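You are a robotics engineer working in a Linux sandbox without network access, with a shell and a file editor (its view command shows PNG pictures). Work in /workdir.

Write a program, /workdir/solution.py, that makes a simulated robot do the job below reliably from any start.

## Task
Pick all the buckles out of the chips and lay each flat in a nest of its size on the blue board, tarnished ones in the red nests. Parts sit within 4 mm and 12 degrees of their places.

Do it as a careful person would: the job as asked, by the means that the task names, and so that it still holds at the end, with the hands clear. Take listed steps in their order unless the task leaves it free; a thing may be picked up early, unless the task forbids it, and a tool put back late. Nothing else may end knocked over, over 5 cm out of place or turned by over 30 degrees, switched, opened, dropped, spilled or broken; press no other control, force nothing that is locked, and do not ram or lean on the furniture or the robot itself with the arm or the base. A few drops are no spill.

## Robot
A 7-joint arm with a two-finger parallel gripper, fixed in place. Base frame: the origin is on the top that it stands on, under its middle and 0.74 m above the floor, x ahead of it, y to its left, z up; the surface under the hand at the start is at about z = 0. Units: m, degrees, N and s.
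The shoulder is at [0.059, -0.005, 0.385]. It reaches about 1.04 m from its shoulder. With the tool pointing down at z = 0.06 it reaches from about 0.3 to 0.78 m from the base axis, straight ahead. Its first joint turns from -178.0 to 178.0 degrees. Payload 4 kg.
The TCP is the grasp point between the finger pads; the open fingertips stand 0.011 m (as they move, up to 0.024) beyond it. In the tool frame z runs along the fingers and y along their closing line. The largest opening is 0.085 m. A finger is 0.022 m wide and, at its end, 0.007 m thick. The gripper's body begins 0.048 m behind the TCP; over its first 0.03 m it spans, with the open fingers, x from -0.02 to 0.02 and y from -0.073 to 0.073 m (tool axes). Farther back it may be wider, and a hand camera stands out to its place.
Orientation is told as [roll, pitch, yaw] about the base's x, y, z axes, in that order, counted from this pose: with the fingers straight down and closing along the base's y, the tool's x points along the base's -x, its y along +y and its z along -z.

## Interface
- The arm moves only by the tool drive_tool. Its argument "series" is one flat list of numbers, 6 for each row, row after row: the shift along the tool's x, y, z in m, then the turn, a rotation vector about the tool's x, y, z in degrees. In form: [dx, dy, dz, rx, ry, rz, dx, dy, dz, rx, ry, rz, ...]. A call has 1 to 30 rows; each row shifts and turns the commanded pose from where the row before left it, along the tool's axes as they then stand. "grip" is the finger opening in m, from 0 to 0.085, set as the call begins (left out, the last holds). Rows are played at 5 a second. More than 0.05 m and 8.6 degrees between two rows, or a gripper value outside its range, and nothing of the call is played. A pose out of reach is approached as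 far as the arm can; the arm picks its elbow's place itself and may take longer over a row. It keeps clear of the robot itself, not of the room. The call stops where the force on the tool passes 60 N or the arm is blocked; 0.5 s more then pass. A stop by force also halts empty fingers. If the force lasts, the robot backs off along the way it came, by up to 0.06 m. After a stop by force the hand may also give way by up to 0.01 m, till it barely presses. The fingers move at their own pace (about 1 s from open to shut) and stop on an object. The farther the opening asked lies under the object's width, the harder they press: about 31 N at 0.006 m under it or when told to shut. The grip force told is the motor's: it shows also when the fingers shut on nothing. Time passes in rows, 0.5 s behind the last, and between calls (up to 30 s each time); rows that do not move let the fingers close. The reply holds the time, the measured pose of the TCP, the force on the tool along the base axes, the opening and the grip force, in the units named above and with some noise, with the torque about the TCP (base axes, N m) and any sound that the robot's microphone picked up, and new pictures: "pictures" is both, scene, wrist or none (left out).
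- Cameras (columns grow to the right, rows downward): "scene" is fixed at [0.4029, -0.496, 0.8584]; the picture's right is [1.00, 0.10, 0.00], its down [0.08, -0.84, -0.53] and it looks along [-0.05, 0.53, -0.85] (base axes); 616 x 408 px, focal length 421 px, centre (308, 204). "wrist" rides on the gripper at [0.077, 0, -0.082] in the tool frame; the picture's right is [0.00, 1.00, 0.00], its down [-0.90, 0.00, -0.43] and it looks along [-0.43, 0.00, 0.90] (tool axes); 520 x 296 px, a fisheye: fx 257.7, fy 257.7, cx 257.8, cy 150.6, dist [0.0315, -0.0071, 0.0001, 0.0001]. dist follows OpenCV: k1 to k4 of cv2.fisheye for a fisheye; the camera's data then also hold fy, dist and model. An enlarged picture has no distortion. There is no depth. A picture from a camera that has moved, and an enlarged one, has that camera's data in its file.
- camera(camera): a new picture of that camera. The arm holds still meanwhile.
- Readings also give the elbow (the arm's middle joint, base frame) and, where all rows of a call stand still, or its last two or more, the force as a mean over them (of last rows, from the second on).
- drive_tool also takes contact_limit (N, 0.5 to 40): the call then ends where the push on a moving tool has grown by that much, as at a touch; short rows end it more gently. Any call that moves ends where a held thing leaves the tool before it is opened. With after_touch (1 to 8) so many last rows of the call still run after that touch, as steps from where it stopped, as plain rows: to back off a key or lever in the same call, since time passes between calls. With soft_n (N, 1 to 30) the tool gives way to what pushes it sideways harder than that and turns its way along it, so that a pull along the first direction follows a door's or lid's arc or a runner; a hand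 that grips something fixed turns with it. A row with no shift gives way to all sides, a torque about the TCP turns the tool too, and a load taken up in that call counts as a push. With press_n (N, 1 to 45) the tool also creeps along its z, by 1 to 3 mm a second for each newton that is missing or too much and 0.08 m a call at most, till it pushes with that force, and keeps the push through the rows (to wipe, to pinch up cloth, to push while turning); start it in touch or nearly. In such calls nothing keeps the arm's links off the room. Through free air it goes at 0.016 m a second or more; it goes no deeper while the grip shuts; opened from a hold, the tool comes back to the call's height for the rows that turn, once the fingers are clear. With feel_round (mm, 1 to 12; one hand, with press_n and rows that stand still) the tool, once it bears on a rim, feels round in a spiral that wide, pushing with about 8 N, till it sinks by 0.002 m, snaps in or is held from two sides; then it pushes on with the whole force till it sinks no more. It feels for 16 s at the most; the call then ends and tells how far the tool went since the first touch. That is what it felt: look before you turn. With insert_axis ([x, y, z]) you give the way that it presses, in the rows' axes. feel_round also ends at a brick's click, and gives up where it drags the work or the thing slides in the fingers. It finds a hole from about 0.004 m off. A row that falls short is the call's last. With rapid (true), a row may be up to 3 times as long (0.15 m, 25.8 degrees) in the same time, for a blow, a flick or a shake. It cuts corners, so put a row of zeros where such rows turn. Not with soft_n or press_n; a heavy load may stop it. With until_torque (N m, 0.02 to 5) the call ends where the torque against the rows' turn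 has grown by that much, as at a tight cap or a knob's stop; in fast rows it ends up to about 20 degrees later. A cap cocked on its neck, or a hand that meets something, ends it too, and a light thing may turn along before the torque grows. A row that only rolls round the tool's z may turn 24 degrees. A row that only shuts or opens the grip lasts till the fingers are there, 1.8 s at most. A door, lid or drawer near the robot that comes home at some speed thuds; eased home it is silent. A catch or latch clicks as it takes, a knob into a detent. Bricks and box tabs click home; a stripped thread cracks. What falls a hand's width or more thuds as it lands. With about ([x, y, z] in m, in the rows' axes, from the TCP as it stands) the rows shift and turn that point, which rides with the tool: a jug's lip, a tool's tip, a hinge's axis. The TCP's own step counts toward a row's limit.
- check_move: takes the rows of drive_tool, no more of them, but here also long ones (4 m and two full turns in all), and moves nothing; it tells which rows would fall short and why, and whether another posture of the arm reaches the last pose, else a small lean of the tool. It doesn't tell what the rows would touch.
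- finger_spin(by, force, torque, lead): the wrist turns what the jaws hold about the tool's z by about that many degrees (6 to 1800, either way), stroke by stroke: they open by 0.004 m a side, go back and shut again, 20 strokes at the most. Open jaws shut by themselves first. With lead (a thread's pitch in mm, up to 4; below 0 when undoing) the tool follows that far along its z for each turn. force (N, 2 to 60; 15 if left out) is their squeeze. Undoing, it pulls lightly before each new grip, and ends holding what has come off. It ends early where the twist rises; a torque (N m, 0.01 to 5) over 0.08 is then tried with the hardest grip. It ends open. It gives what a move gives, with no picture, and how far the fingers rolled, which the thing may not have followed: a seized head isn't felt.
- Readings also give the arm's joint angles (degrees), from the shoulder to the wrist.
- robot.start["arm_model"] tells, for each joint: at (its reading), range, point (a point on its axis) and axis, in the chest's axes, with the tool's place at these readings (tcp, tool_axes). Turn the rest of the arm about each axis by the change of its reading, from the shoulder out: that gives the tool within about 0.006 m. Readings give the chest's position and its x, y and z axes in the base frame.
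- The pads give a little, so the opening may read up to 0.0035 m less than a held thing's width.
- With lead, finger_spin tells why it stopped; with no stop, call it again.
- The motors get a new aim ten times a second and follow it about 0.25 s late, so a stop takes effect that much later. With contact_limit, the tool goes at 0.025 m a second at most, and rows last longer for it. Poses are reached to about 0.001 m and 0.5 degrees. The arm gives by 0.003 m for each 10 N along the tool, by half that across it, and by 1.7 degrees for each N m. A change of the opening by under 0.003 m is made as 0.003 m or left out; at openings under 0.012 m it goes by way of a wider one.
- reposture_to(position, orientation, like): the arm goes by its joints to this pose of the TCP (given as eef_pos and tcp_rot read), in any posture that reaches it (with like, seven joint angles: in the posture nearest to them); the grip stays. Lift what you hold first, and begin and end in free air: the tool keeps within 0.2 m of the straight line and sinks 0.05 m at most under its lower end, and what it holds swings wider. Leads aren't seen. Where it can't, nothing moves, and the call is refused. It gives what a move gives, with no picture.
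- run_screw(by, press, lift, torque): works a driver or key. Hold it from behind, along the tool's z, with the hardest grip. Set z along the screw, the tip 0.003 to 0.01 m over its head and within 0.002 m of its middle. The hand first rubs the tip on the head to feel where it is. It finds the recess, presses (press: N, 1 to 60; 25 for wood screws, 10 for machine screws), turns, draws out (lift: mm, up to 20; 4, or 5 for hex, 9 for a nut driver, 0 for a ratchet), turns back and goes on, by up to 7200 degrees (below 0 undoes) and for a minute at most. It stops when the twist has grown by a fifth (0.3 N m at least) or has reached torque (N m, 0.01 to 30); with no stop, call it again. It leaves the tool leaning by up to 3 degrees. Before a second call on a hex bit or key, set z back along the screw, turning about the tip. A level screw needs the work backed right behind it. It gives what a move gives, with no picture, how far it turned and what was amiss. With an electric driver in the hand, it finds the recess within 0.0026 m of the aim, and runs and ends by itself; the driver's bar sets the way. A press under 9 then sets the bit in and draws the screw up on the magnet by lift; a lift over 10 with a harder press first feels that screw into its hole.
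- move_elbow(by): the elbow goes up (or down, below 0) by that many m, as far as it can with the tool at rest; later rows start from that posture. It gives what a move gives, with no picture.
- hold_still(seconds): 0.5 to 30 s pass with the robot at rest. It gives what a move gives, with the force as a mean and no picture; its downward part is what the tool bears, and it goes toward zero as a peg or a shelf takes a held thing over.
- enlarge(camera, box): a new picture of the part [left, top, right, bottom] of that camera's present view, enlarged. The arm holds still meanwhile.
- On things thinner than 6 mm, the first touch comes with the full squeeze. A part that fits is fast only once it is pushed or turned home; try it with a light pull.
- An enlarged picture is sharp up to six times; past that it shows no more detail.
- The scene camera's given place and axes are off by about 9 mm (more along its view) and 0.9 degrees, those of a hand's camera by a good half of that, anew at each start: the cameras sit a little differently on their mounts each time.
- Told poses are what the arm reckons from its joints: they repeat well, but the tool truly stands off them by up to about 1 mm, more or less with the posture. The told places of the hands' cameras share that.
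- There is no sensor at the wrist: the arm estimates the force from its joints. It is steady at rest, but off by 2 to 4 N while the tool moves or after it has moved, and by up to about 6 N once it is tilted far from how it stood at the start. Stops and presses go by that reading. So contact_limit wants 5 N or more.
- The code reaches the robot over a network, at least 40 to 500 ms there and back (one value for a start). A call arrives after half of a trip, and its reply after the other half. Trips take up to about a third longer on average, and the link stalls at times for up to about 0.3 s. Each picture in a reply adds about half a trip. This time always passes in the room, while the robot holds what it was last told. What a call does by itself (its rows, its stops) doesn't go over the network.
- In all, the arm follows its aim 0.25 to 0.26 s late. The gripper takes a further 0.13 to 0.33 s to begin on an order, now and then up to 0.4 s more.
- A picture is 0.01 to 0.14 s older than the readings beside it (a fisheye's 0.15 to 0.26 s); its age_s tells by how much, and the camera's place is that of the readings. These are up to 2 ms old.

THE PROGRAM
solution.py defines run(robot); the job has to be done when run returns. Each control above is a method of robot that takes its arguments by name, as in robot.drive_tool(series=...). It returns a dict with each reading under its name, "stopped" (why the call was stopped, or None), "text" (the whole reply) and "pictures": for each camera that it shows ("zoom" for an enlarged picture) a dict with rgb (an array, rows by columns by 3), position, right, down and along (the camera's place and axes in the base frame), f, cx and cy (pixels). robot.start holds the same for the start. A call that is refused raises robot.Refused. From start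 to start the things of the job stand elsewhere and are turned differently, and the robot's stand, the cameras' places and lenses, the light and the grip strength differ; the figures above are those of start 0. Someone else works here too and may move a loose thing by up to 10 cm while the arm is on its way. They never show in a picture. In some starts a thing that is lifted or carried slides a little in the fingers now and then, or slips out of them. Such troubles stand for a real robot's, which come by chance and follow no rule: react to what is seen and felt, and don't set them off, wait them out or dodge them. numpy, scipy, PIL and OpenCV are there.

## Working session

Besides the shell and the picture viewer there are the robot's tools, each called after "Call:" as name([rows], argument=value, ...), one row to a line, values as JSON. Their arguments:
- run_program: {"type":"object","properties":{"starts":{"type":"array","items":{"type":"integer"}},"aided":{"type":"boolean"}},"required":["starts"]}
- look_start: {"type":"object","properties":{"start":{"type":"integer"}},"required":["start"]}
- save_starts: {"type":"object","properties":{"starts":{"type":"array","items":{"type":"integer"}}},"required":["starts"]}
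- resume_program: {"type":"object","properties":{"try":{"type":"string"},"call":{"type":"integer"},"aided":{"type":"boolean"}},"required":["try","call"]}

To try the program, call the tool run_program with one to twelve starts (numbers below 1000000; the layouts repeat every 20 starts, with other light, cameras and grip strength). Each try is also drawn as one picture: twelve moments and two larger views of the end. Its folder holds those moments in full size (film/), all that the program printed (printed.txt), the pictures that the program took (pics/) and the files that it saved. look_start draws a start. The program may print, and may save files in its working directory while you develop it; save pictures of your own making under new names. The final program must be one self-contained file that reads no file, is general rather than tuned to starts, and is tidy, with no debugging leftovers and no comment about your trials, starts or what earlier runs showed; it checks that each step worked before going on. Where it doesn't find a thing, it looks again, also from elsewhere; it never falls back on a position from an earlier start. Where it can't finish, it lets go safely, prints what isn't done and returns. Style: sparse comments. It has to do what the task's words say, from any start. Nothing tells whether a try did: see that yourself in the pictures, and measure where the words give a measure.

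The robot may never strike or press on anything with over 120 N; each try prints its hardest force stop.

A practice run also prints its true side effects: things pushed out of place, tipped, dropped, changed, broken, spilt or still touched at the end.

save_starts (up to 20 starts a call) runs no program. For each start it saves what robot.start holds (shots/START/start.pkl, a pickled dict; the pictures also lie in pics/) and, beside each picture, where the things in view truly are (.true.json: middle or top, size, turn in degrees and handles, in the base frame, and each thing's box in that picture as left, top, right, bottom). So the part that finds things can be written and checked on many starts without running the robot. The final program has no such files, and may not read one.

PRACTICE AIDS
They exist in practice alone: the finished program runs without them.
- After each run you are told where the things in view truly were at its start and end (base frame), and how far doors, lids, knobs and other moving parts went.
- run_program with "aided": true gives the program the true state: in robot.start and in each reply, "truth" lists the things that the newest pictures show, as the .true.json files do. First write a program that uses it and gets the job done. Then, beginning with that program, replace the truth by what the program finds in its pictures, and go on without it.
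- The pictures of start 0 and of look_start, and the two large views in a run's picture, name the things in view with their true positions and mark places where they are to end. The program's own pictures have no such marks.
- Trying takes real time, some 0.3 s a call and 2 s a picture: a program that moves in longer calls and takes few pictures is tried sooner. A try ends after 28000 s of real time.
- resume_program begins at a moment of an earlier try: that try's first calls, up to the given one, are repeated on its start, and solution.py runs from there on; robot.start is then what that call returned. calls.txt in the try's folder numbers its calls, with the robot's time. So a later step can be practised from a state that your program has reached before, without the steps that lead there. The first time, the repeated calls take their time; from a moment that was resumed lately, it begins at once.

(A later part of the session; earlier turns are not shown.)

View /workdir/runs/002_start0/pics/004_zoom.png

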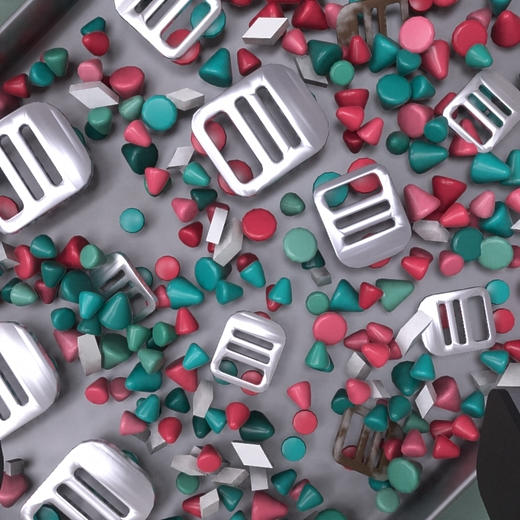

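View /workdir/runs/002_start0/pics/008_zoom.png

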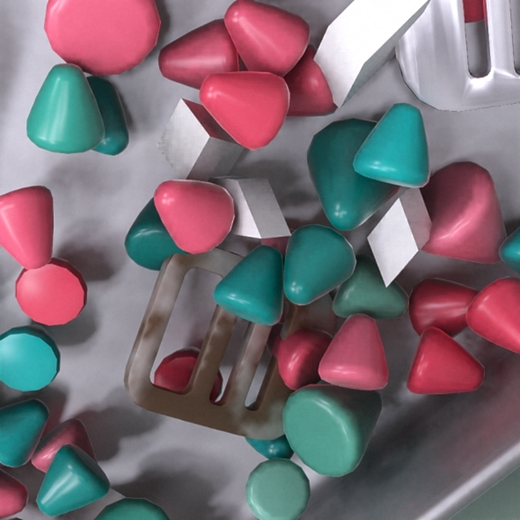

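View /workdir/runs/002_start0/pics/014_zoom.png

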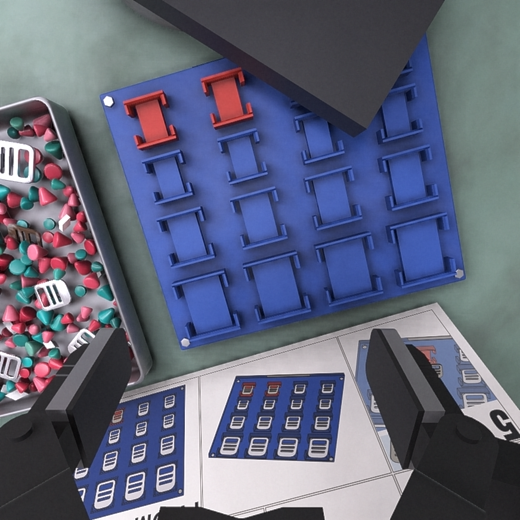

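View /workdir/runs/002_start0/pics/009_wrist.png

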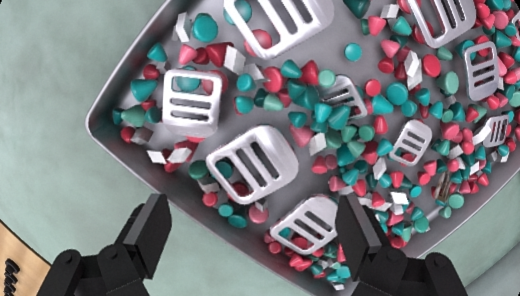

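```bash
cd /workdir; cat > lib.py <<'EOF'
import numpy as np, cv2, json, pickle
def load(f):
    d=json.load(open(f[:-3]+'json'))
    d={k:(np.array(v) if isinstance(v,list) else v) for k,v in d.items()}
    d['rgb']=cv2.imread(f)[:,:,::-1].copy()
    return d
def project(c,P):
    Q=np.asarray(P,float)-c['position']
    x,y,z=Q@c['right'],Q@c['down'],Q@c['along']
    if c.get('model')=='fisheye':
        r=np.hypot(x,y)+1e-12; th=np.arctan2(r,z); k=c['dist']; t2=th*th
        s=th*(1+t2*(k[0]+t2*(k[1]+t2*(k[2]+t2*k[3]))))/r
        return np.stack([c['cx']+c['f']*x*s,c['cy']+c['f']*y*s],-1)
    z=np.maximum(z,1e-6)
    return np.stack([c['cx']+c['f']*x/z,c['cy']+c['f']*y/z],-1)
def ray(c,uv):
    uv=np.asarray(uv,float)
    x=(uv[...,0]-c['cx'])/c['f']; y=(uv[...,1]-c['cy'])/c['f']
    if c.get('model')=='fisheye':
        r=np.hypot(x,y)+1e-12; th=r.copy(); k=c['dist']
        for _ in range(8):
            t2=th*th; th=r/(1+t2*(k[0]+t2*(k[1]+t2*(k[2]+t2*k[3]))))
        x,y,z=x/r*np.sin(th),y/r*np.sin(th),np.cos(th)
    else: z=np.ones_like(x)
    return x[...,None]*c['right']+y[...,None]*c['down']+z[...,None]*c['along']
def at_z(c,uv,z):
    d=ray(c,uv); return c['position']+d*((z-c['position'][2])/d[...,2])[...,None]
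def ortho(c,x0,x1,y0,y1,z,res):
    xs=np.arange(x0,x1,res); ys=np.arange(y1,y0,-res)
    X,Y=np.meshgrid(xs,ys)
    uv=project(c,np.stack([X,Y,np.full_like(X,z)],-1)).astype(np.float32)
    return cv2.remap(c['rgb'],uv[...,0],uv[...,1],cv2.INTER_LINEAR)
def tri(cs,uvs):
    A=np.zeros((3,3));b=np.zeros(3)
    for c,uv in zip(cs,uvs):
        d=ray(c,uv); d/=np.linalg.norm(d); M=np.eye(3)-np.outer(d,d); A+=M;b+=M@c['position']
    return np.linalg.solve(A,b)
def save(f,im): cv2.imwrite(f,np.ascontiguousarray(im[:,:,::-1]) if im.ndim==3 else im)
EOF
python3 -c "
from lib import *
S=[pickle.load(open(f'shots/{s}/start.pkl','rb'))['pictures']['scene'] for s in range(20)]
print(at_z(S[0],np.array([[218,107],[187,230],[85,223]]),0.1))
print(at_z(S[8],np.array([[284,228],[180,382],[0,368]])/1.5,0.1))
print(at_z(S[9],np.array([[1227-924,258],[1120-924,385],[930-924,380]])/1.5,0.1))
print(at_z(S[6],np.array([[325,925-612],[155,1150-612]])/1.5,0.1))
print(at_z(S[17],np.array([[1213-924,236],[1338-924,416],[1222-924,495],[1118-924,292]])/1.5,0.1))
print(at_z(S[7],np.array([[1228-924,813-612],[1234-924,1033-612],[1080-924,1047-612]])/1.5,0.1))
ims=[]
for s in range(20):
    o=ortho(S[s],-0.25,0.8,-0.5,0.8,0.01,0.003)
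    f=lambda x,y:(int((x+0.25)/0.003),int((0.8-y)/0.003))
    cv2.rectangle(o,f(-0.06,0.2),f(0.13,-0.13),(255,255,0),1)
    cv2.circle(o,f(0,0),100,(255,0,0),1)
    cv2.putText(o,str(s),(10,30),0,1,(0,255,255),2)
    ims.append(o)
save('v/o.png',np.vstack([np.hstack(ims[i*5:i*5+5]) for i in range(4)]))
"
```

```text
[[ 0.1069461   0.23346326  0.1       ]
 [ 0.1166895  -0.11275371  0.1       ]
 [-0.09684915 -0.11736115  0.1       ]]
[[ 0.12236183  0.23968579  0.1       ]
 [ 0.13452543 -0.12187567  0.1       ]
 [-0.07285119 -0.12814619  0.1       ]]
[[ 0.11229795  0.23445715  0.1       ]
 [ 0.1206276  -0.12471365  0.1       ]
 [-0.06267413 -0.13791063  0.1       ]]
[[ 0.12633812  0.19108299  0.1       ]
 [-0.08181375 -0.14951227  0.1       ]]
[[ 0.12703376  0.22228835  0.1       ]
 [ 0.1343292  -0.12259306  0.1       ]
 [-0.06640137 -0.12405161  0.1       ]
 [-0.04066674  0.22594953  0.1       ]]
[[ 0.11974956  0.21754724  0.1       ]
 [ 0.11650755 -0.13135446  0.1       ]
 [-0.100016   -0.12660139  0.1       ]]
```

View /workdir/v/o.png

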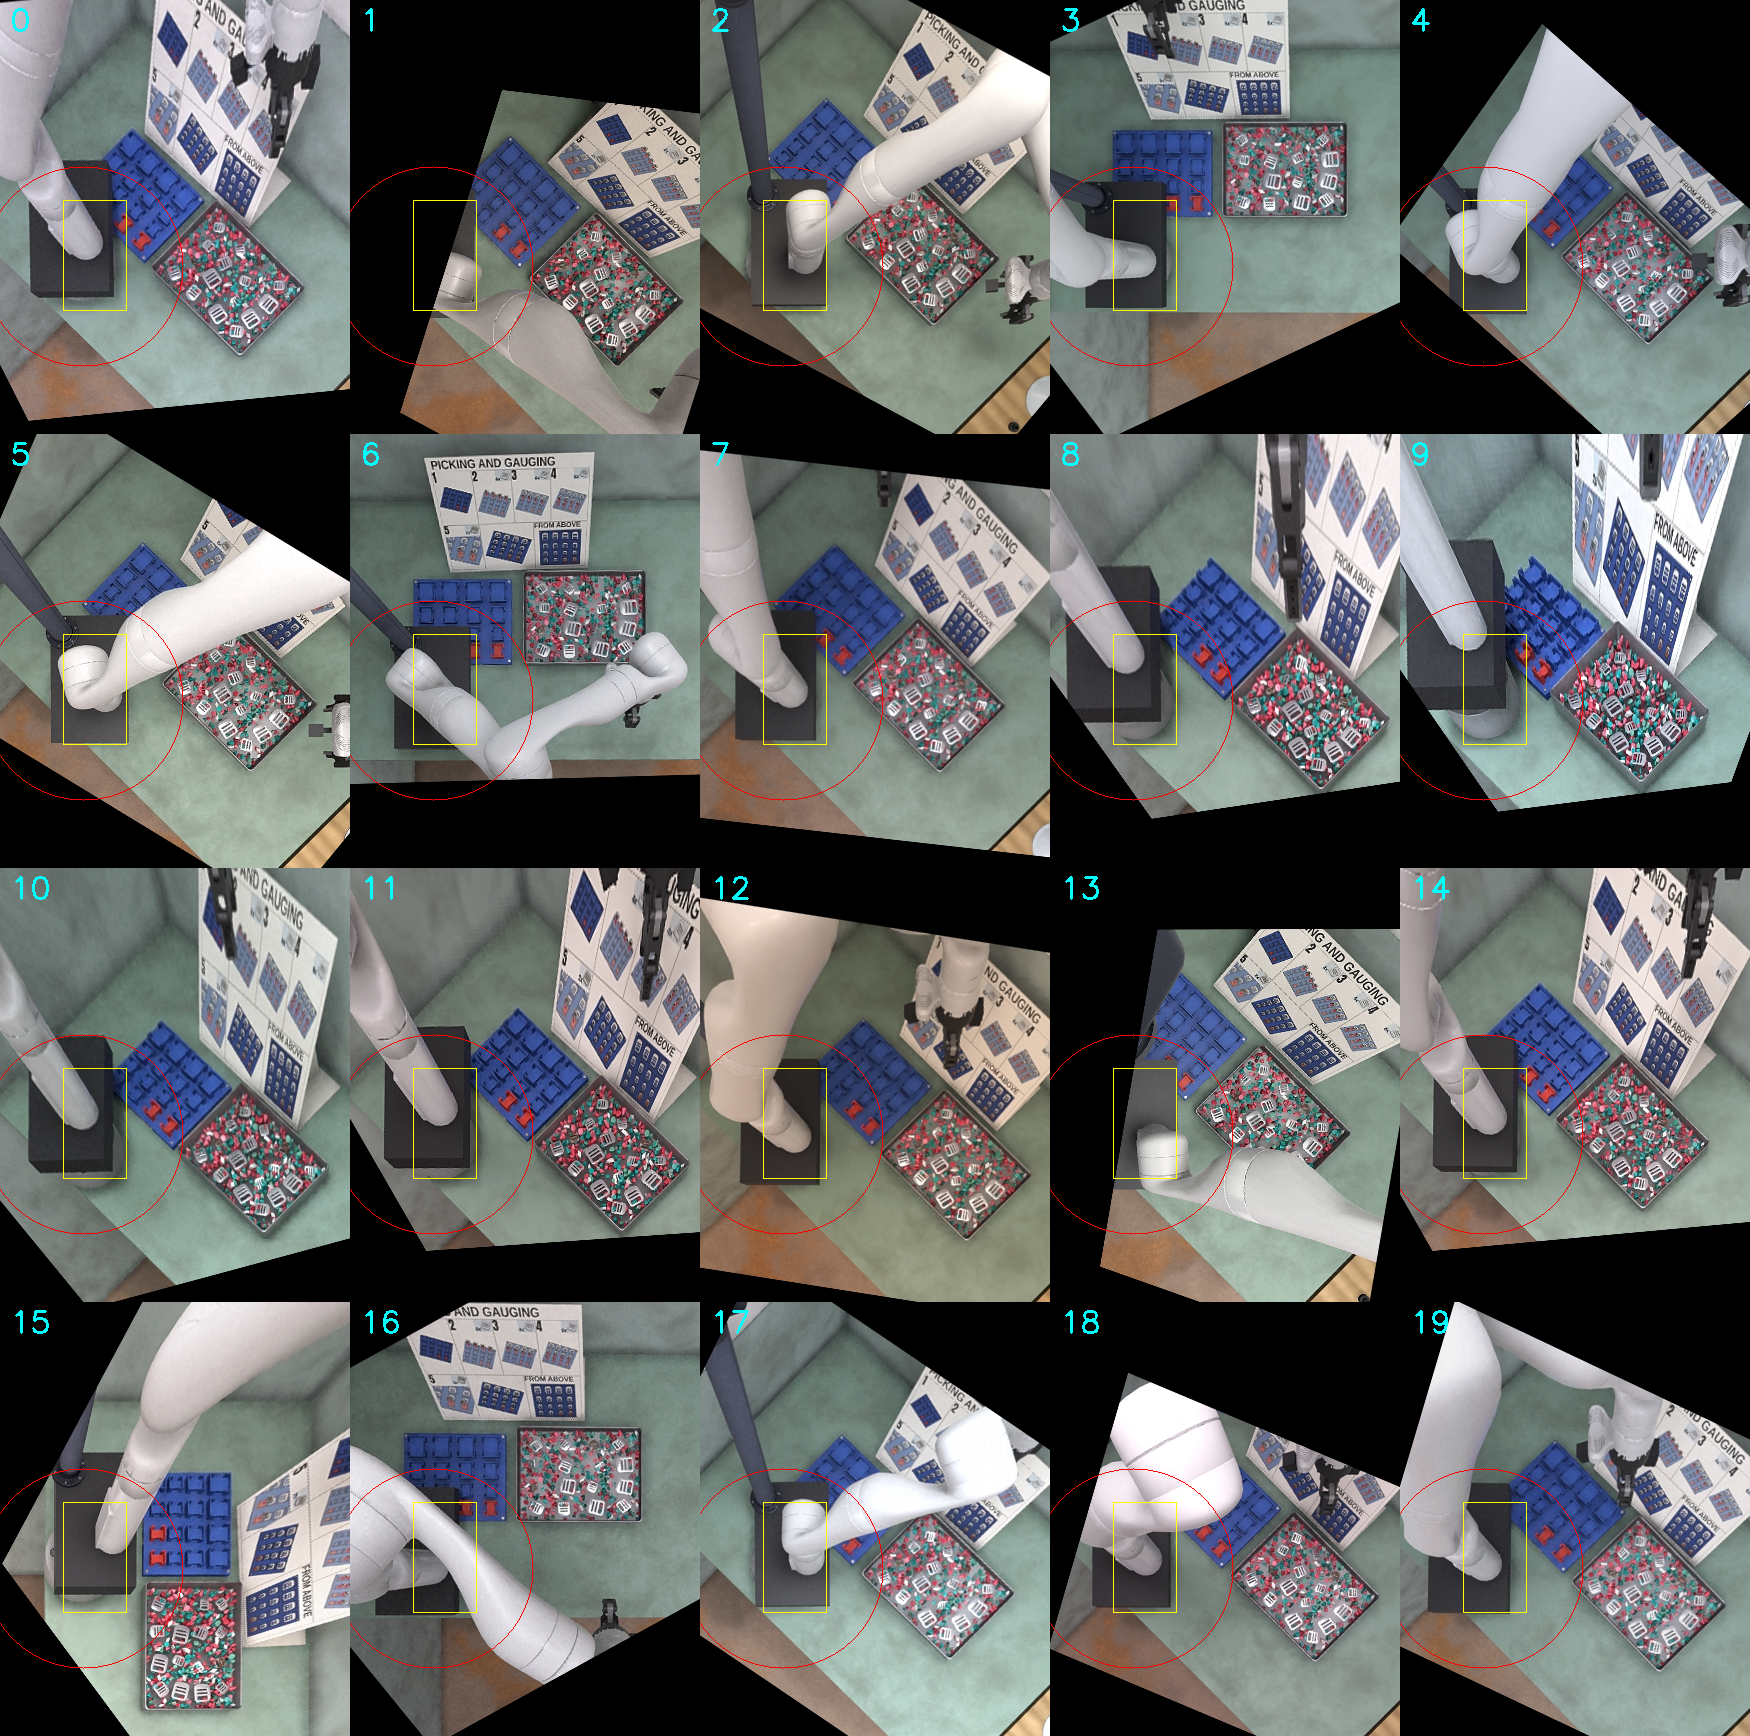

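```bash
cd /workdir; cat > head.py <<'EOF'
import pickle
import numpy as np
from scipy.spatial.transform import Rotation as Rot

R0 = np.diag([-1.0, 1.0, -1.0])

def rot_of(r):
    return Rot.from_euler('xyz', r['tcp_rot'], degrees=True).as_matrix() @ R0

def down(yaw, lean=0.0):
    return Rot.from_euler('z', yaw, degrees=True).as_matrix() @ R0 @ Rot.from_euler('y', lean, degrees=True).as_matrix()

def euler(R):
    return [float(x) for x in Rot.from_matrix(R @ R0).as_euler('xyz', degrees=True)]

class Arm:
    def __init__(s, robot):
        s.robot = robot; s.r = robot.start
        s.p = np.array(s.r['eef_pos']); s.R = rot_of(s.r)
    def rows(s, p, R, step=0.04):
        p = np.array(p, float)
        rv = Rot.from_matrix(s.R.T @ R).as_rotvec()
        n = max(1, int(np.ceil(max(np.linalg.norm(p - s.p) / step, np.degrees(np.linalg.norm(rv)) / 8))))
        rows = []
        for i in range(n):
            Ri = s.R @ Rot.from_rotvec(rv * i / n).as_matrix()
            rows += list(Ri.T @ (p - s.p) / n) + list(np.degrees(rv) / n)
        return [float(x) for x in rows]
    def go(s, p, R, step=0.04, hold=1, **kw):
        p = np.array(p, float)
        s.r = r = s.robot.drive_tool(series=s.rows(p, R, step) + [0.0] * 6 * hold, **kw)
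        s.p, s.R = p, R
        print('go', p.round(4), '->', r['eef_pos'], r['tcp_rot'], 'F', r['force'], 'w', r['width'], r['grip_force'], 'q', r['joint angles'], r['stopped'])
        if r['stopped']:
            print(r['text'])
            s.p = np.array(r['eef_pos']); s.R = rot_of(r)
        return r
    def cam(s, c, R, **kw):
        return s.go(np.array(c) - R @ np.array([0.077, 0, -0.082]), R, **kw)
EOF
cat head.py > solution.py; cat >> solution.py <<'EOF'
def run(robot):
    a = Arm(robot)
    a.go([a.p[0], a.p[1], 0.33], a.R)
    a.go([0.42, 0.1, 0.3], down(45, 15))
    a.cam([0.27, 0.22, 0.36], down(45, 25.5))
    robot.enlarge(camera='wrist', box=[130, 20, 390, 280])
    a.cam([0.30, 0.13, 0.20], down(45, 25.5))
    robot.enlarge(camera='wrist', box=[160, 50, 360, 250])
    robot.enlarge(camera='scene', box=[150, 40, 350, 260])
    a.cam([0.28, 0.26, 0.20], down(45, 25.5))
    robot.enlarge(camera='wrist', box=[160, 50, 360, 250])
    a.go([0.33, 0.14, 0.05], down(45, 0))
    robot.enlarge(camera='wrist', box=[160, 50, 360, 250])
    robot.enlarge(camera='scene', box=[200, 30, 400, 260])
    a.go([0.33, 0.14, 0.15], down(45, 0))
    a.go([0.33, 0.14, 0.08], down(135, 0))
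    robot.enlarge(camera='wrist', box=[160, 50, 360, 250])
    robot.enlarge(camera='scene', box=[200, 30, 400, 260])
    a.go([0.30, 0.14, 0.15], down(45, 0))
    a.go([0.25, 0.2, 0.10], down(45, 30))
    for p, R in [([0.1, 0.16, 0.02], down(45, 30)), ([0.15, 0.16, 0.02], down(45, 30)), ([0.1, 0.16, 0.02], down(45, 55))]:
        print(robot.check_move(series=a.rows(p, R)))
    robot.enlarge(camera='scene', box=[100, 30, 350, 260])
    robot.enlarge(camera='wrist', box=[110, 0, 410, 296])
EOF
```

```text
(no output)
```

Call:
run_program(starts=[8], aided=true)

```text
start 8: the program ran to its end; ended at 21 s after 23 calls; force stops 0; side effects: none; picture: runs/003_start8/film.png
truly, at the start (base frame, m): small buckle middle [0.545, 0.038, 0.017], turned -170.0 degrees; small buckle middle [0.492, 0.085, 0.015], turned -113.0 degrees; tarnished buckle middle [0.611, -0.03, 0.017], turned -17.0 degrees; tarnished buckle middle [0.398, 0.017, 0.016], turned -157.0 degrees; small buckle middle [0.673, -0.088, 0.012], turned -92.0 degrees; small buckle middle [0.515, -0.11, 0.017], turned 112.0 degrees; small buckle middle [0.559, -0.065, 0.017], turned 60.0 degrees; small buckle middle [0.438, 0.044, 0.012], turned 72.0 degrees; medium buckle middle [0.413, -0.104, 0.022], turned 138.0 degrees; medium buckle middle [0.539, -0.209, 0.022], turned -101.0 degrees; medium buckle middle [0.503, -0.012, 0.022], turned -68.0 degrees; medium buckle middle [0.355, -0.039, 0.022], turned -159.0 degrees; large buckle middle [0.581, -0.173, 0.023], turned 31.0 degrees; large buckle middle [0.464, -0.056, 0.023], turned 34.0 degrees; large buckle middle [0.63, -0.132, 0.023], turned 49.0 degrees; large buckle middle [0.48, -0.16, 0.023], turned 32.0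 degrees
truly, at the end (base frame, m): small buckle middle [0.545, 0.038, 0.017], turned -170.0 degrees; small buckle middle [0.492, 0.085, 0.015], turned -113.0 degrees; tarnished buckle middle [0.611, -0.03, 0.017], turned -17.0 degrees; tarnished buckle middle [0.398, 0.017, 0.016], turned -157.0 degrees; small buckle middle [0.673, -0.088, 0.012], turned -92.0 degrees; small buckle middle [0.515, -0.11, 0.017], turned 112.0 degrees; small buckle middle [0.559, -0.065, 0.017], turned 60.0 degrees; small buckle middle [0.438, 0.044, 0.012], turned 72.0 degrees; medium buckle middle [0.413, -0.104, 0.022], turned 138.0 degrees; medium buckle middle [0.539, -0.209, 0.022], turned -101.0 degrees; medium buckle middle [0.503, -0.012, 0.022], turned -68.0 degrees; medium buckle middle [0.355, -0.039, 0.022], turned -159.0 degrees; large buckle middle [0.581, -0.173, 0.023], turned 31.0 degrees; large buckle middle [0.464, -0.056, 0.023], turned 34.0 degrees; large buckle middle [0.63, -0.132, 0.023], turned 49.0 degrees; large buckle middle [0.48, -0.16, 0.023], turned 32.0 degrees
0 degrees; no clear posture reaches the last pose from here; it does with the tool turned by [-12.0, 3.0, 9.0] degrees about the base axes)", 'truth': [{'name': 'small buckle', 'centre': [0.545, 0.038, 0.017], 'size': [0.028, 0.033, 0.004], 'yaw': -170.0, 'tilt': 0, 'foot_top_z': [0.015, 0.019]}, {'name': 'small buckle', 'centre': [0.492, 0.085, 0.015], 'size': [0.028, 0.033, 0.004], 'yaw': -113.0, 'tilt': 33, 'foot_top_z': [0.002, 0.027]}, {'name': 'tarnished buckle', 'centre': [0.611, -0.03, 0.017], 'size': [0.028, 0.033, 0.004], 'yaw': -17.0, 'tilt': 1, 'foot_top_z': [0.015, 0.02]}, {'name': 'tarnished buckle', 'centre': [0.398, 0.017, 0.016], 'size': [0.028, 0.033, 0.004], 'yaw': -157.0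, 'tilt': 4, 'foot_top_z': [0.013, 0.019]}, {'name': 'small buckle', 'centre': [0.673, -0.088, 0.012], 'size': [0.028, 0.033, 0.004], 'yaw': -92.0, 'tilt': 30, 'foot_top_z': [0.003, 0.021]}, {'name': 'small buckle', 'centre': [0.515, -0.11, 0.017], 'size': [0.028, 0.033, 0.004], 'yaw': 112.0, 'tilt': 1, 'foot_top_z': [0.015, 0.019]}, {'name': 'small buckle', 'centre': [0.559, -0.065, 0.017], 'size': [0.028, 0.033, 0.004], 'yaw': 60.0, 'tilt': 1, 'foot_top_z': [0.015, 0.02]}, {'name': 'small buckle', 'centre': [0.438, 0.044, 0.012], 'size': [0.028, 0.033, 0.004], 'yaw': 72.0, 'tilt': 21, 'foot_top_z': [0.004, 0.02]}, {'name': 'medium buckle', 'centre': [0.413, -0.104, 0.022], 'size': [0.035, 0.041, 0.005], 'yaw': 138.0, 'tilt': 3, 'foot_top_z': [0.019, 0.026]}, {'name': 'medium buckle', 'centre': [0.539, -0.209, 0.022], 'size': [0.035, 0.041, 0.005], 'yaw': -101.0, 'tilt': 0, 'foot_top_z': [0.02, 0.025]}, {'name': 'medium buckle', 'centre': [0.503, -0.012, 0.022], 'size': [0.035, 0.041, 0.005], 'yaw': -68.0, 'tilt': 0, 'foot_top_z': [0.02, 0.025]}, {'name': 'medium buckle', 'centre': [0.355, -0.039, 0.022], 'size': [0.035, 0.041, 0.005], 'yaw': -159.0, 'tilt': 0, 'foot_top_z': [0.02, 0.025]}, {'name': 'large buckle', 'centre': [0.581, -0.173, 0.023], 'size': [0.045, 0.053, 0.006], 'yaw': 31.0, 'tilt': 0, 'foot_top_z': [0.02, 0.026]}, {'name': 'large buckle', 'centre': [0.464, -0.056, 0.023], 'size': [0.045, 0.053, 0.006], 'yaw': 34.0, 'tilt': 0, 'foot_top_z': [0.02, 0.026]}, {'name': 'large buckle', 'centre': [0.63, -0.132, 0.023], 'size': [0.045, 0.053, 0.006], 'yaw': 49.0, 'tilt': 0, 'foot_top_z': [0.02, 0.026]}, {'name': 'large buckle', 'centre': [0.48, -0.16, 0.023], 'size': [0.045, 0.053, 0.006], 'yaw': 32.0, 'tilt': 0, 'foot_top_z': [0.02, 0.026]}], 'pictures': {}}
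```

```bash
cd /workdir; cut -c1-520 runs/003_start8/printed.txt; ls runs/003_start8/pics/*zoom.png; python3 -c "
from lib import *
import glob
f=sorted(glob.glob('runs/003_start8/pics/*zoom.png'))
I=[load(x)['rgb'] for x in f]
w=[i for i in I if i.shape[0]==520]; s=[i for i in I if i.shape[0]!=520]
save('v/a.png',np.vstack([np.hstack(w[:3]),np.hstack(w[3:6])]))
save('v/b.png',np.vstack([np.hstack(s[:2]),np.hstack(s[2:4])]))
"
```

```text
go [ 0.4957 -0.2245  0.33  ] -> [0.496, -0.2242, 0.3302] [0.0, -0.1, 0.1] F [-0.3, 0.9, -0.4] w 0.0851 0.0 q [-7.2, 30.0, 32.3, 84.5, -16.6, 70.2, -138.2] None
go [0.42 0.1  0.3 ] -> [0.4191, 0.1, 0.3001] [0.0, 15.0, 45.0] F [-0.9, -0.2, -1.4] w 0.0851 0.1 q [34.2, 25.5, 19.7, 97.6, -1.1, 71.3, -149.9] None
go [0.2942 0.2442 0.2528] -> [0.2933, 0.2446, 0.2534] [-0.3, 25.6, 45.2] F [-1.1, 0.1, -0.9] w 0.0851 0.0 q [61.0, 34.5, 22.8, 97.5, -10.0, 76.3, -169.1] None
go [0.3242 0.1542 0.0928] -> [0.3235, 0.1542, 0.0934] [-0.2, 25.6, 45.1] F [-1.2, 0.3, 0.0] w 0.0851 0.0 q [50.7, 50.4, 23.6, 109.6, -15.7, 49.3, -152.9] None
go [0.3042 0.2842 0.0928] -> [0.3039, 0.2848, 0.0938] [-0.2, 25.5, 45.1] F [-1.0, 0.4, -0.1] w 0.0851 0.2 q [63.5, 55.2, 25.0, 94.5, -22.3, 62.0, -163.1] None
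go [0.33 0.14 0.05] -> [0.3302, 0.1395, 0.0506] [-0.2, 0.0, 45.1] F [-2.2, 0.8, -0.8] w 0.0851 0.0 q [27.1, 46.5, -0.2, 133.8, -44.0, -0.5, -118.1] None
go [0.33 0.14 0.15] -> [0.3297, 0.1404, 0.1503] [-0.1, 0.0, 45.2] F [-2.2, 0.2, -1.5] w 0.0851 0.1 q [46.6, 29.4, 25.5, 133.0, -32.3, 23.1, -128.8] None
go [0.33 0.14 0.08] -> [0.3297, 0.1402, 0.0802] [-0.2, -0.1, 135.1] F [-0.7, 0.4, -0.8] w 0.0851 0.1 q [27.0, 40.9, 0.0, 134.1, -2.0, 4.9, -69.9] None
go [0.3  0.14 0.15] -> [0.2998, 0.1398, 0.1502] [-0.1, -0.2, 45.2] F [-0.5, 1.6, -1.7] w 0.0851 0.0 q [49.7, 27.8, 25.8, 137.9, -36.1, 20.2, -127.0] None
go [0.25 0.2  0.1 ] -> [0.2495, 0.1999, 0.1004] [0.0, 29.8, 45.2] F [-1.1, -0.4, -1.6] w 0.0851 0.1 q [67.4, 52.6, 32.0, 111.1, -26.8, 56.5, -152.5] None
{'stopped': None, 'text': "would fall short: row 4, 5 (row 4: the arm would meet the robot's body; short by 0.035 m and 0.0 degrees; no clear posture reaches the last pose from here)", 'would fall short': "row 4, 5 (row 4: the arm would meet the robot's body; short by 0.035 m and 0.0 degrees; no clear posture reaches the last pose from here)", 'truth': [{'name': 'small buckle', 'centre': [0.545, 0.038, 0.017], 'size': [0.028, 0.033, 0.004], 'yaw': -170.0, 'tilt': 0, 'foot_top_z': [0.015, 0.019]}, {'name': 'small bu
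{'stopped': None, 'text': "would fall short: row 4 (row 4: the arm would meet the robot's body; short by 0.015 m and 0.0 degrees; no clear posture reaches the last pose from here; it does with the tool turned by [-14.0, 1.0, 5.0] degrees about the base axes)", 'would fall short': "row 4 (row 4: the arm would meet the robot's body; short by 0.015 m and 0.0 degrees; no clear posture reaches the last pose from here; it does with the tool turned by [-14.0, 1.0, 5.0] degrees about the base axes)", 'truth': [{'name': 'sm
{'stopped': None, 'text': "would fall short: row 4, 5 (row 4: the arm would meet the robot's body; short by 0.029 m and 4.0 degrees; no clear posture reaches the last pose from here; it does with the tool turned by [-12.0, 3.0, 9.0] degrees about the base axes)", 'would fall short': "row 4, 5 (row 4: the arm would meet the robot's body; short by 0.029 m and 4.0 degrees; no clear posture reaches the last pose from here; it does with the tool turned by [-12.0, 3.0, 9.0] degrees about the base axes)", 'truth': [{'name
runs/003_start8/pics/005_zoom.png
runs/003_start8/pics/007_zoom.png
runs/003_start8/pics/008_zoom.png
runs/003_start8/pics/010_zoom.png
runs/003_start8/pics/013_zoom.png
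runs/003_start8/pics/014_zoom.png
runs/003_start8/pics/017_zoom.png
runs/003_start8/pics/018_zoom.png
runs/003_start8/pics/025_zoom.png
runs/003_start8/pics/026_zoom.png
```

View /workdir/v/a.png

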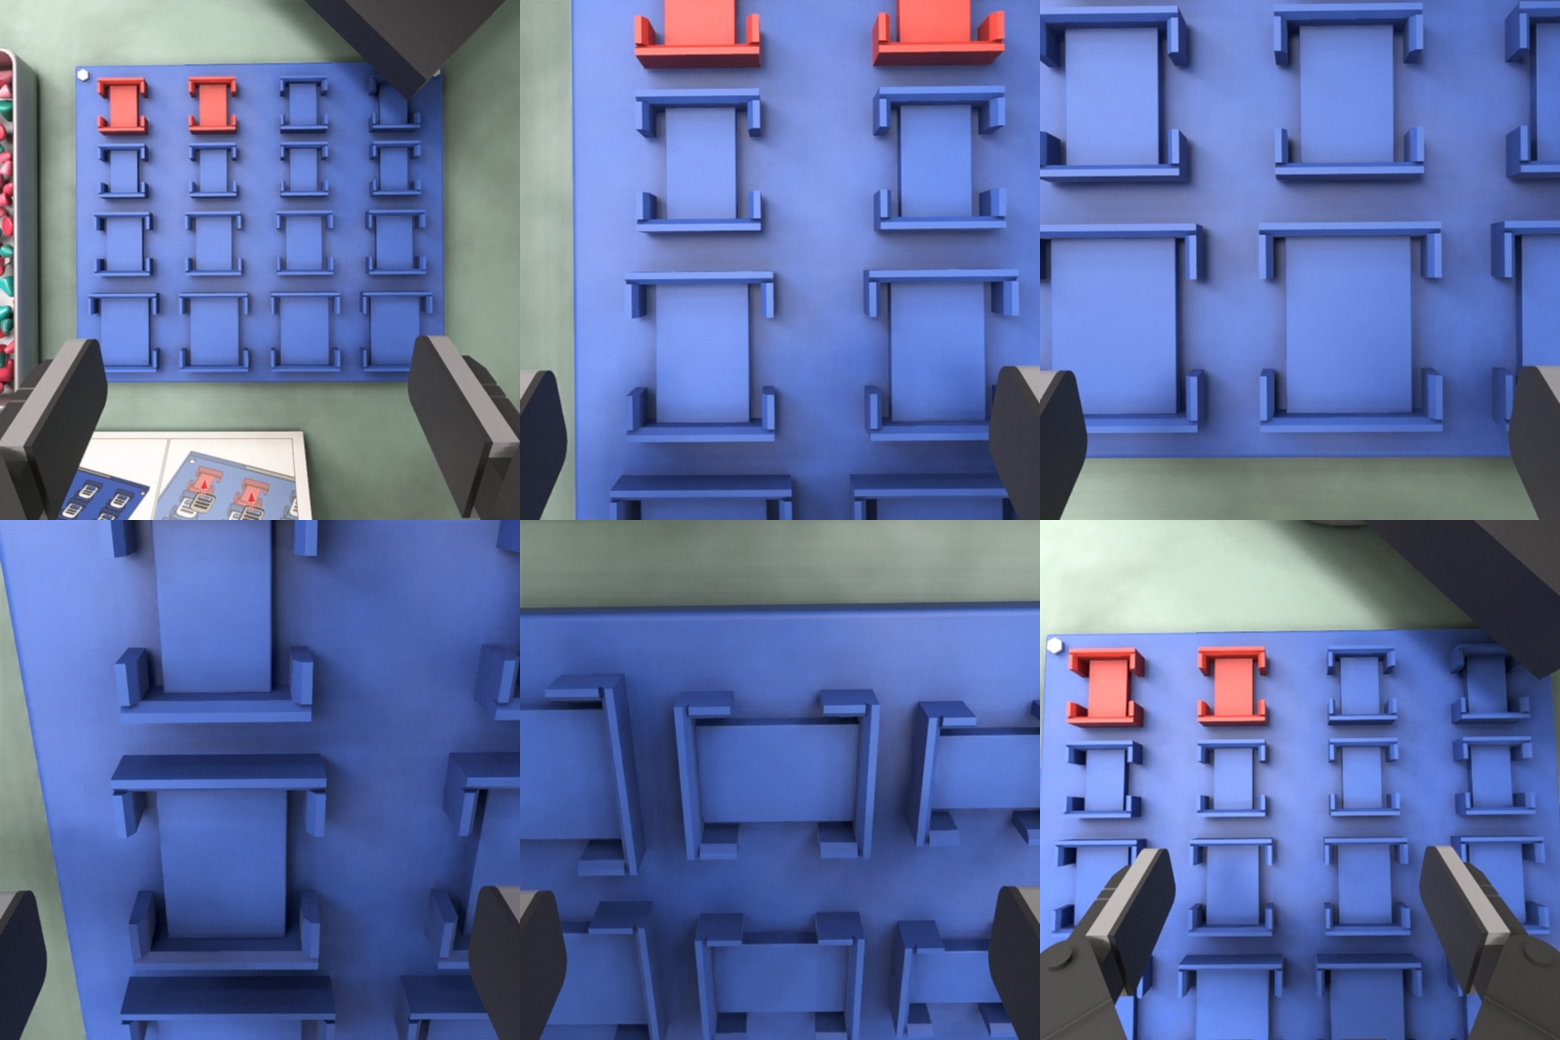

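View /workdir/v/b.png

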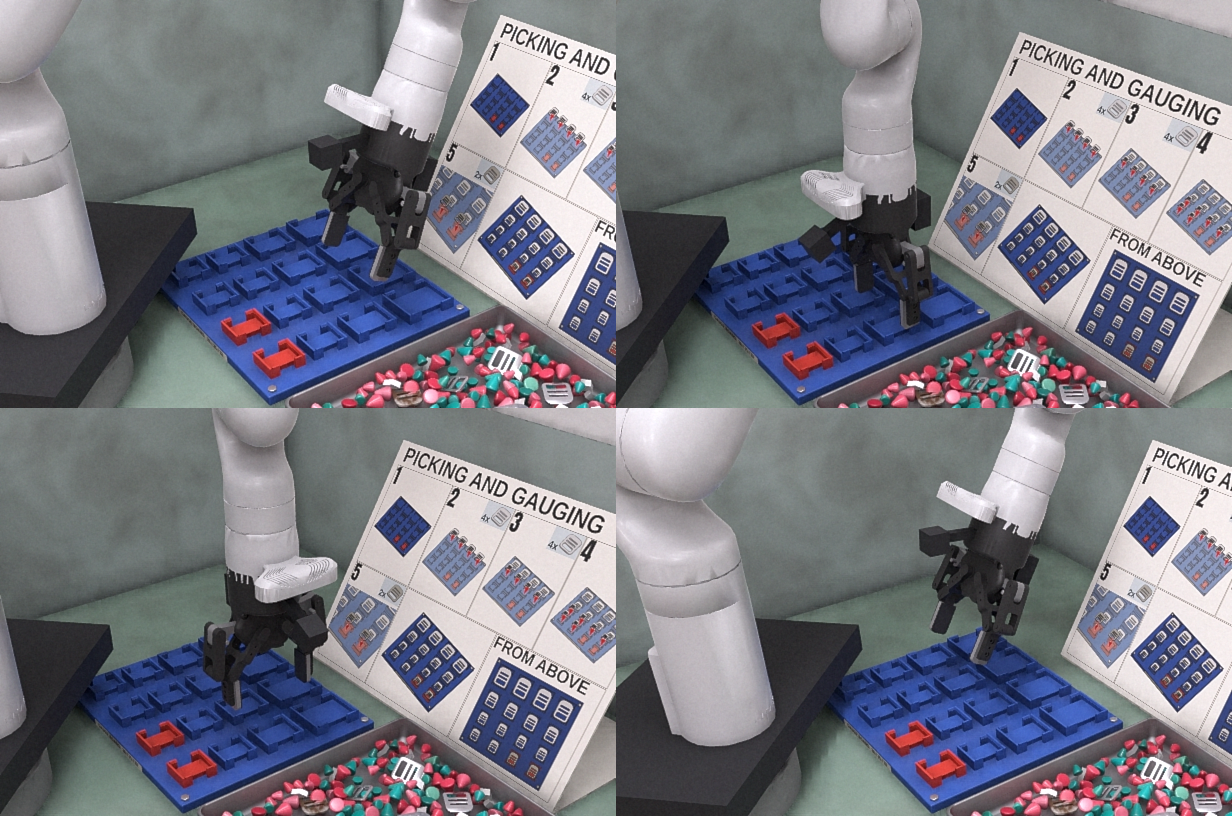

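```bash
cd /workdir; cat > ba0.py <<'EOF'
from lib import *
from scipy.optimize import least_squares
from scipy.spatial.transform import Rotation as Rot
D='runs/003_start8/pics/'
C={k:load(D+f'{k:03d}_zoom.png') for k in (5,7,10,13,17,26)}
u=np.array([1,-1,0])/2**.5; v=np.array([1,1,0])/2**.5
def orth(c,z,res=0.0004):
    a=np.arange(-0.15,0.22,res); b=np.arange(0.52,0.19,-res)
    A,B=np.meshgrid(a,b)
    P=A[...,None]*u+B[...,None]*v+np.array([0,0,z])
    uv=project(c,P).astype(np.float32)
    return cv2.remap(c['rgb'],uv[...,0],uv[...,1],cv2.INTER_CUBIC)
for k in C: print(k,C[k]['position'],C[k]['f'])
for k in (7,10,13,17):
    g=C[k]['rgb'].astype(np.float32)
    g=np.clip((g[...,2]*0.5+g[...,1]*0.5)*1.7-30,0,255).astype(np.uint8)
    g=cv2.resize(g,None,fx=2,fy=2,interpolation=cv2.INTER_CUBIC)
    save(f'v/g{k}.png',g)
save('v/a.png',np.hstack([cv2.imread('v/g7.png'),cv2.imread('v/g13.png')]))
EOF
python3 ba0.py
```

```text
5 [0.2692 0.2206 0.3598] 431.9
7 [0.2995 0.1303 0.2   ] 606.5
10 [0.2797 0.2608 0.2005] 606.5
13 [0.276  0.0854 0.1317] 606.5
17 [0.3844 0.0856 0.1619] 606.5
26 [0.2315 0.1812 0.2093] 350.4
```

View /workdir/v/a.png

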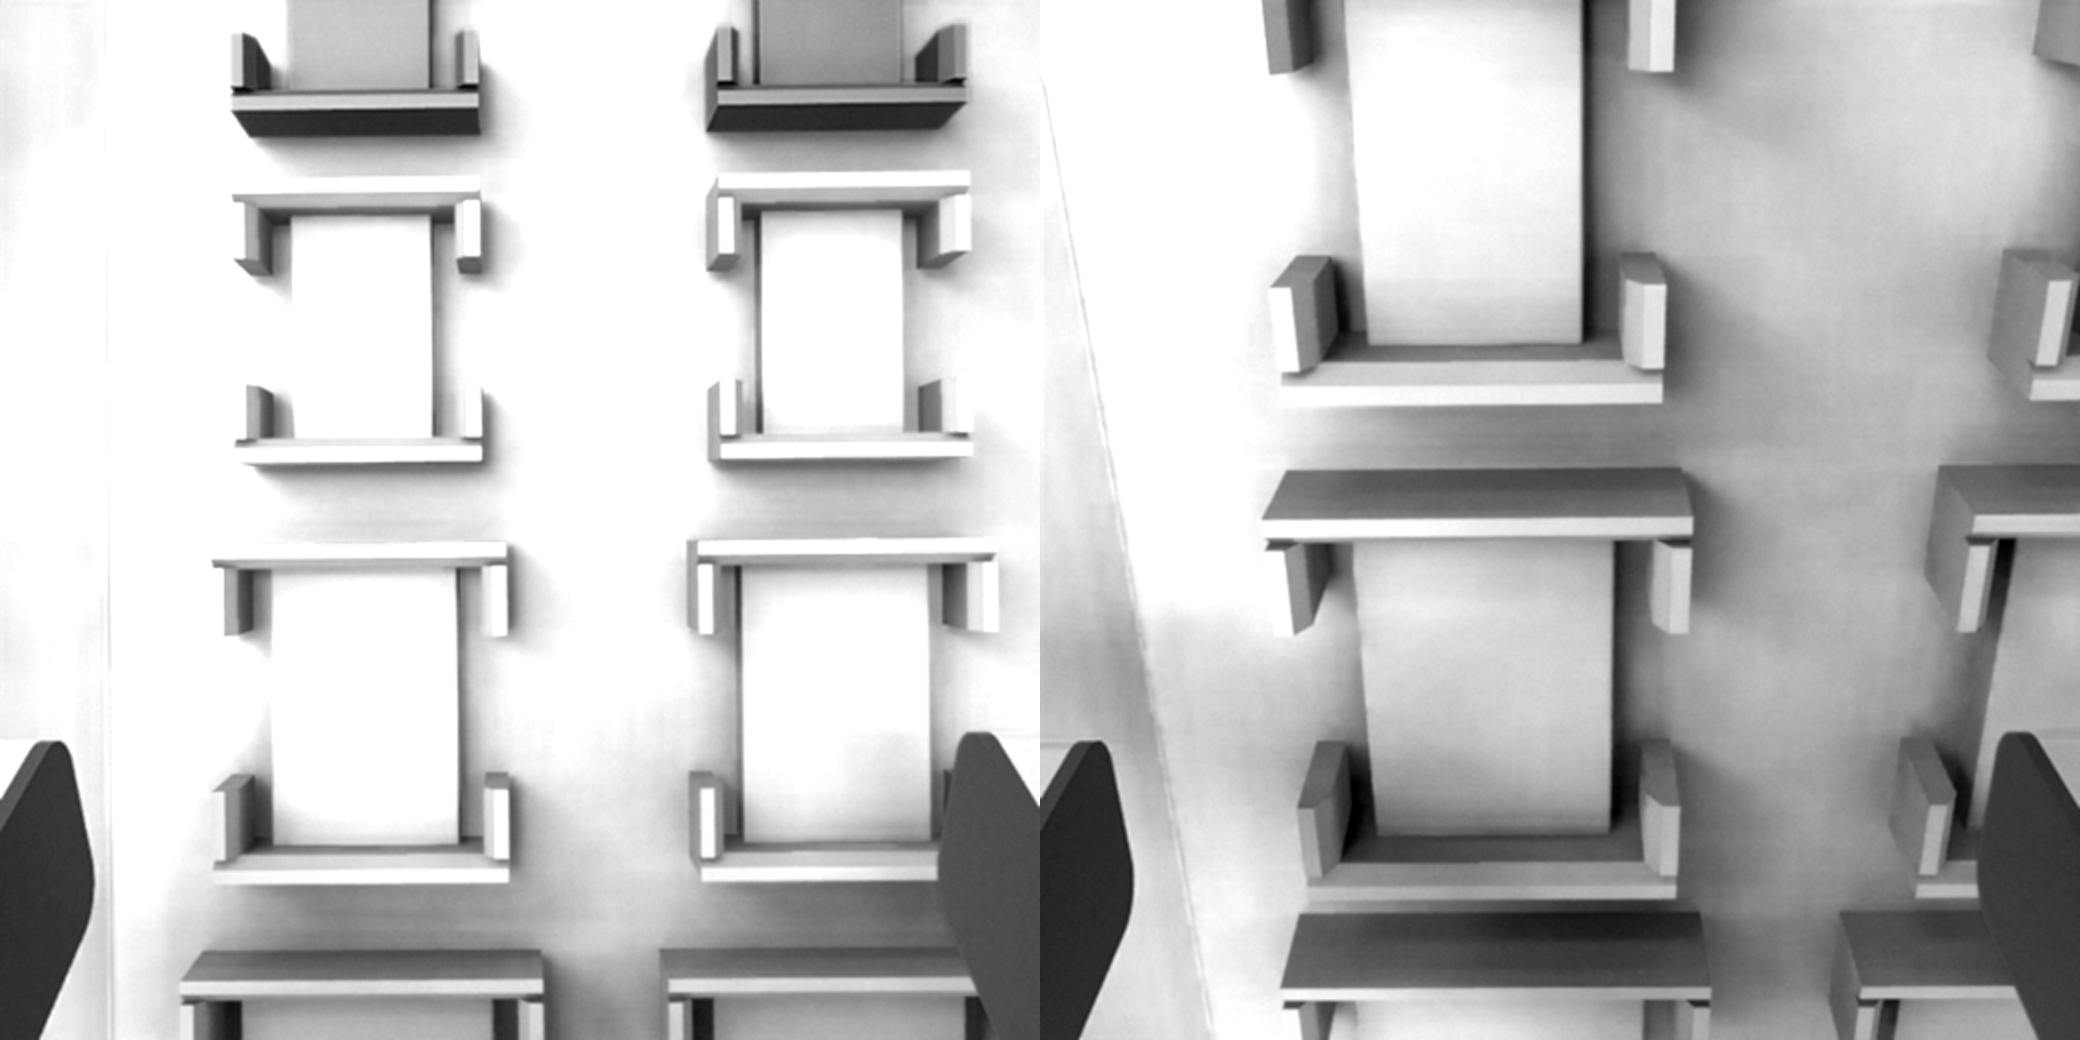

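```bash
cd /workdir; cat >> ba0.py <<'EOF'
def T(a,b):
    p=tri([C[7],C[13]],[(np.array(a)-.5)/2,(np.array(b)-.5)/2]); return (np.array([p@u,p@v,p[2]])*1000).round(1)
for n,a,b in [('wall nl',(212,543),(223,520)),('wall nr',(507,542),(653,517)),('wall fl',(215,883),(268,899)),('wall fr',(509,881),(636,897)),
 ('pad fl',(274,845),(338,835)),('pad fr',(458,843),(570,833)),('stub nr',(509,636),(649,633)),('stub fr',(509,789),(639,806)),('stub fr in',(496,789),(620,806)),('stub fr low in',(485,773),(602,740)),('stub fr low out',(509,773),(632,740)),
 ('small fr',(482,461),(622,401)),('small pad fl',(294,438),(329,346)),('small pad fr',(433,436),(541,344)),('large nl',(181,983),(243,990)),('large nr',(543,980),(671,988)),('large nl foot',(202,951),(257,913)),('large nr foot',(540,950),(660,912)),('med2 nl',(698,540),(933,516))]:
    print(n,T(a,b))
def Z(k,uv,z):
    p=at_z(C[k],np.array(uv,float),z); return (np.array([p@u,p@v,p[2]])*1000).round(1)
for uv in [(82,75),(77,67),(440,60),(445,381),(79,381)]: print(uv,Z(5,uv,0.008))
for uv in [(98,78),(146,78),(189,77),(236,77),(281,76),(328,76),(373,75),(420,75),(98,135),(98,144),(99,199),(94,213),(95,276),(89,294),(90,371),(361,292),(433,292)]: print(uv,Z(5,uv,0.024))
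EOF
python3 ba0.py | tail -n +7
```

```text
wall nl [163.1 307.   23.7]
wall nr [120.4 306.8  23. ]
wall fl [163.  356.8  22.4]
wall fr [119.9 356.4  22.3]
pad fl [155.5 353.   15.6]
pad fr [127.5 352.6  15.6]
stub nr [120.1 320.5  22.2]
stub fr [120.  342.9  22.5]
stub fr in [122.  342.9  22.4]
stub fr low in [123.6 343.1   9.8]
stub fr low out [119.9 343.1   9.7]
small fr [124.  294.9  22.3]
small pad fl [152.5 291.2  17.1]
small pad fr [131.6 290.9  17.1]
large nl [167.6 371.5  22.3]
large nr [114.9 370.9  22.2]
large nl foot [168.1 371.4   9.3]
large nr foot [114.9 371.1   9.2]
med2 nl [ 92.7 306.5  23. ]
(82, 75) [177.2 195.2   8. ]
(77, 67) [181.3 188.7   8. ]
(440, 60) [-114.2  182.4    8. ]
(445, 381) [-119.4  443.3    8. ]
(79, 381) [178.7 444.9   8. ]
(98, 78) [158.3 204.4  24. ]
(146, 78) [120.8 204.3  24. ]
(189, 77) [ 87.4 203.5  24. ]
(236, 77) [ 50.8 203.4  24. ]
(281, 76) [ 15.8 202.5  24. ]
(328, 76) [-20.7 202.4  24. ]
(373, 75) [-55.6 201.6  24. ]
(420, 75) [-92.  201.5  24. ]
(98, 135) [158.1 248.8  24. ]
(98, 144) [158.  255.8  24. ]
(99, 199) [157.1 298.6  24. ]
(94, 213) [161.  309.5  24. ]
(95, 276) [160.  358.6  24. ]
(89, 294) [164.6 372.6  24. ]
(90, 371) [163.6 432.6  24. ]
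(361, 292) [-47.  370.1  24. ]
(433, 292) [-102.8  369.8   24. ]
```

```bash
cd /workdir; cat head.py > solution.py; cat >> solution.py <<'EOF'
def run(robot):
    a = Arm(robot)
    sc = robot.start['pictures']['scene']
    def box(p, half):
        q = np.array(p) - sc['position']
        u = sc['cx'] + sc['f'] * (q @ sc['right']) / (q @ sc['along']); v = sc['cy'] + sc['f'] * (q @ sc['down']) / (q @ sc['along'])
        return [int(max(0, u - half * 1.5)), int(max(0, v - half)), int(min(616, u + half * 1.5)), int(min(408, v + half))]
    p = np.array([0.42, -0.25, 0.2])
    for yaw, g in ((0, 0.028), (90, 0.028), (90, 0.04)):
        r = a.go(p, down(yaw), grip=g, hold=4)
        robot.enlarge(camera='scene', box=box(p + [0, 0, 0.08], 110))
    a.go([0.40, 0.0, 0.15], down(0, 25), grip=0.028)
    robot.enlarge(camera='wrist', box=[110, 0, 410, 296])
    a.go([0.28, 0.05, 0.10], down(0, 55))
    robot.enlarge(camera='wrist', box=[110, 0, 410, 296])
    robot.camera(camera='wrist')
    a.go([0.28, 0.15, 0.25], down(30, 25))
    a.go([0.10, 0.33, 0.25], down(90, 25))
    robot.camera(camera='wrist')
    a.go([0.05, 0.33, 0.12], down(90, 55))
    robot.enlarge(camera='wrist', box=[110, 0, 410, 296])
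    robot.camera(camera='wrist')
    for x in (0.046, -0.025):
        for lean in (0, 20, 35, 45, 55, 65):
            R = down(90, lean)
            tcp_z = 0.014 - (R @ np.array([-0.011, 0, 0.022]))[2]
            p0, R0_ = a.p, a.R
            rows = a.rows([x, 0.35, tcp_z], R, 1.0)
            a.p, a.R = np.array([x, 0.35, tcp_z]), R
            rows += a.rows([x, 0.15, tcp_z], R, 1.0)
            a.p, a.R = p0, R0_
            try:
                print(x, lean, round(tcp_z, 4), len(rows) // 6, robot.check_move(series=rows)['text'])
            except robot.Refused as e:
                print(e)
    print('.\n' * 600)
EOF
```

```text
(no output)
```

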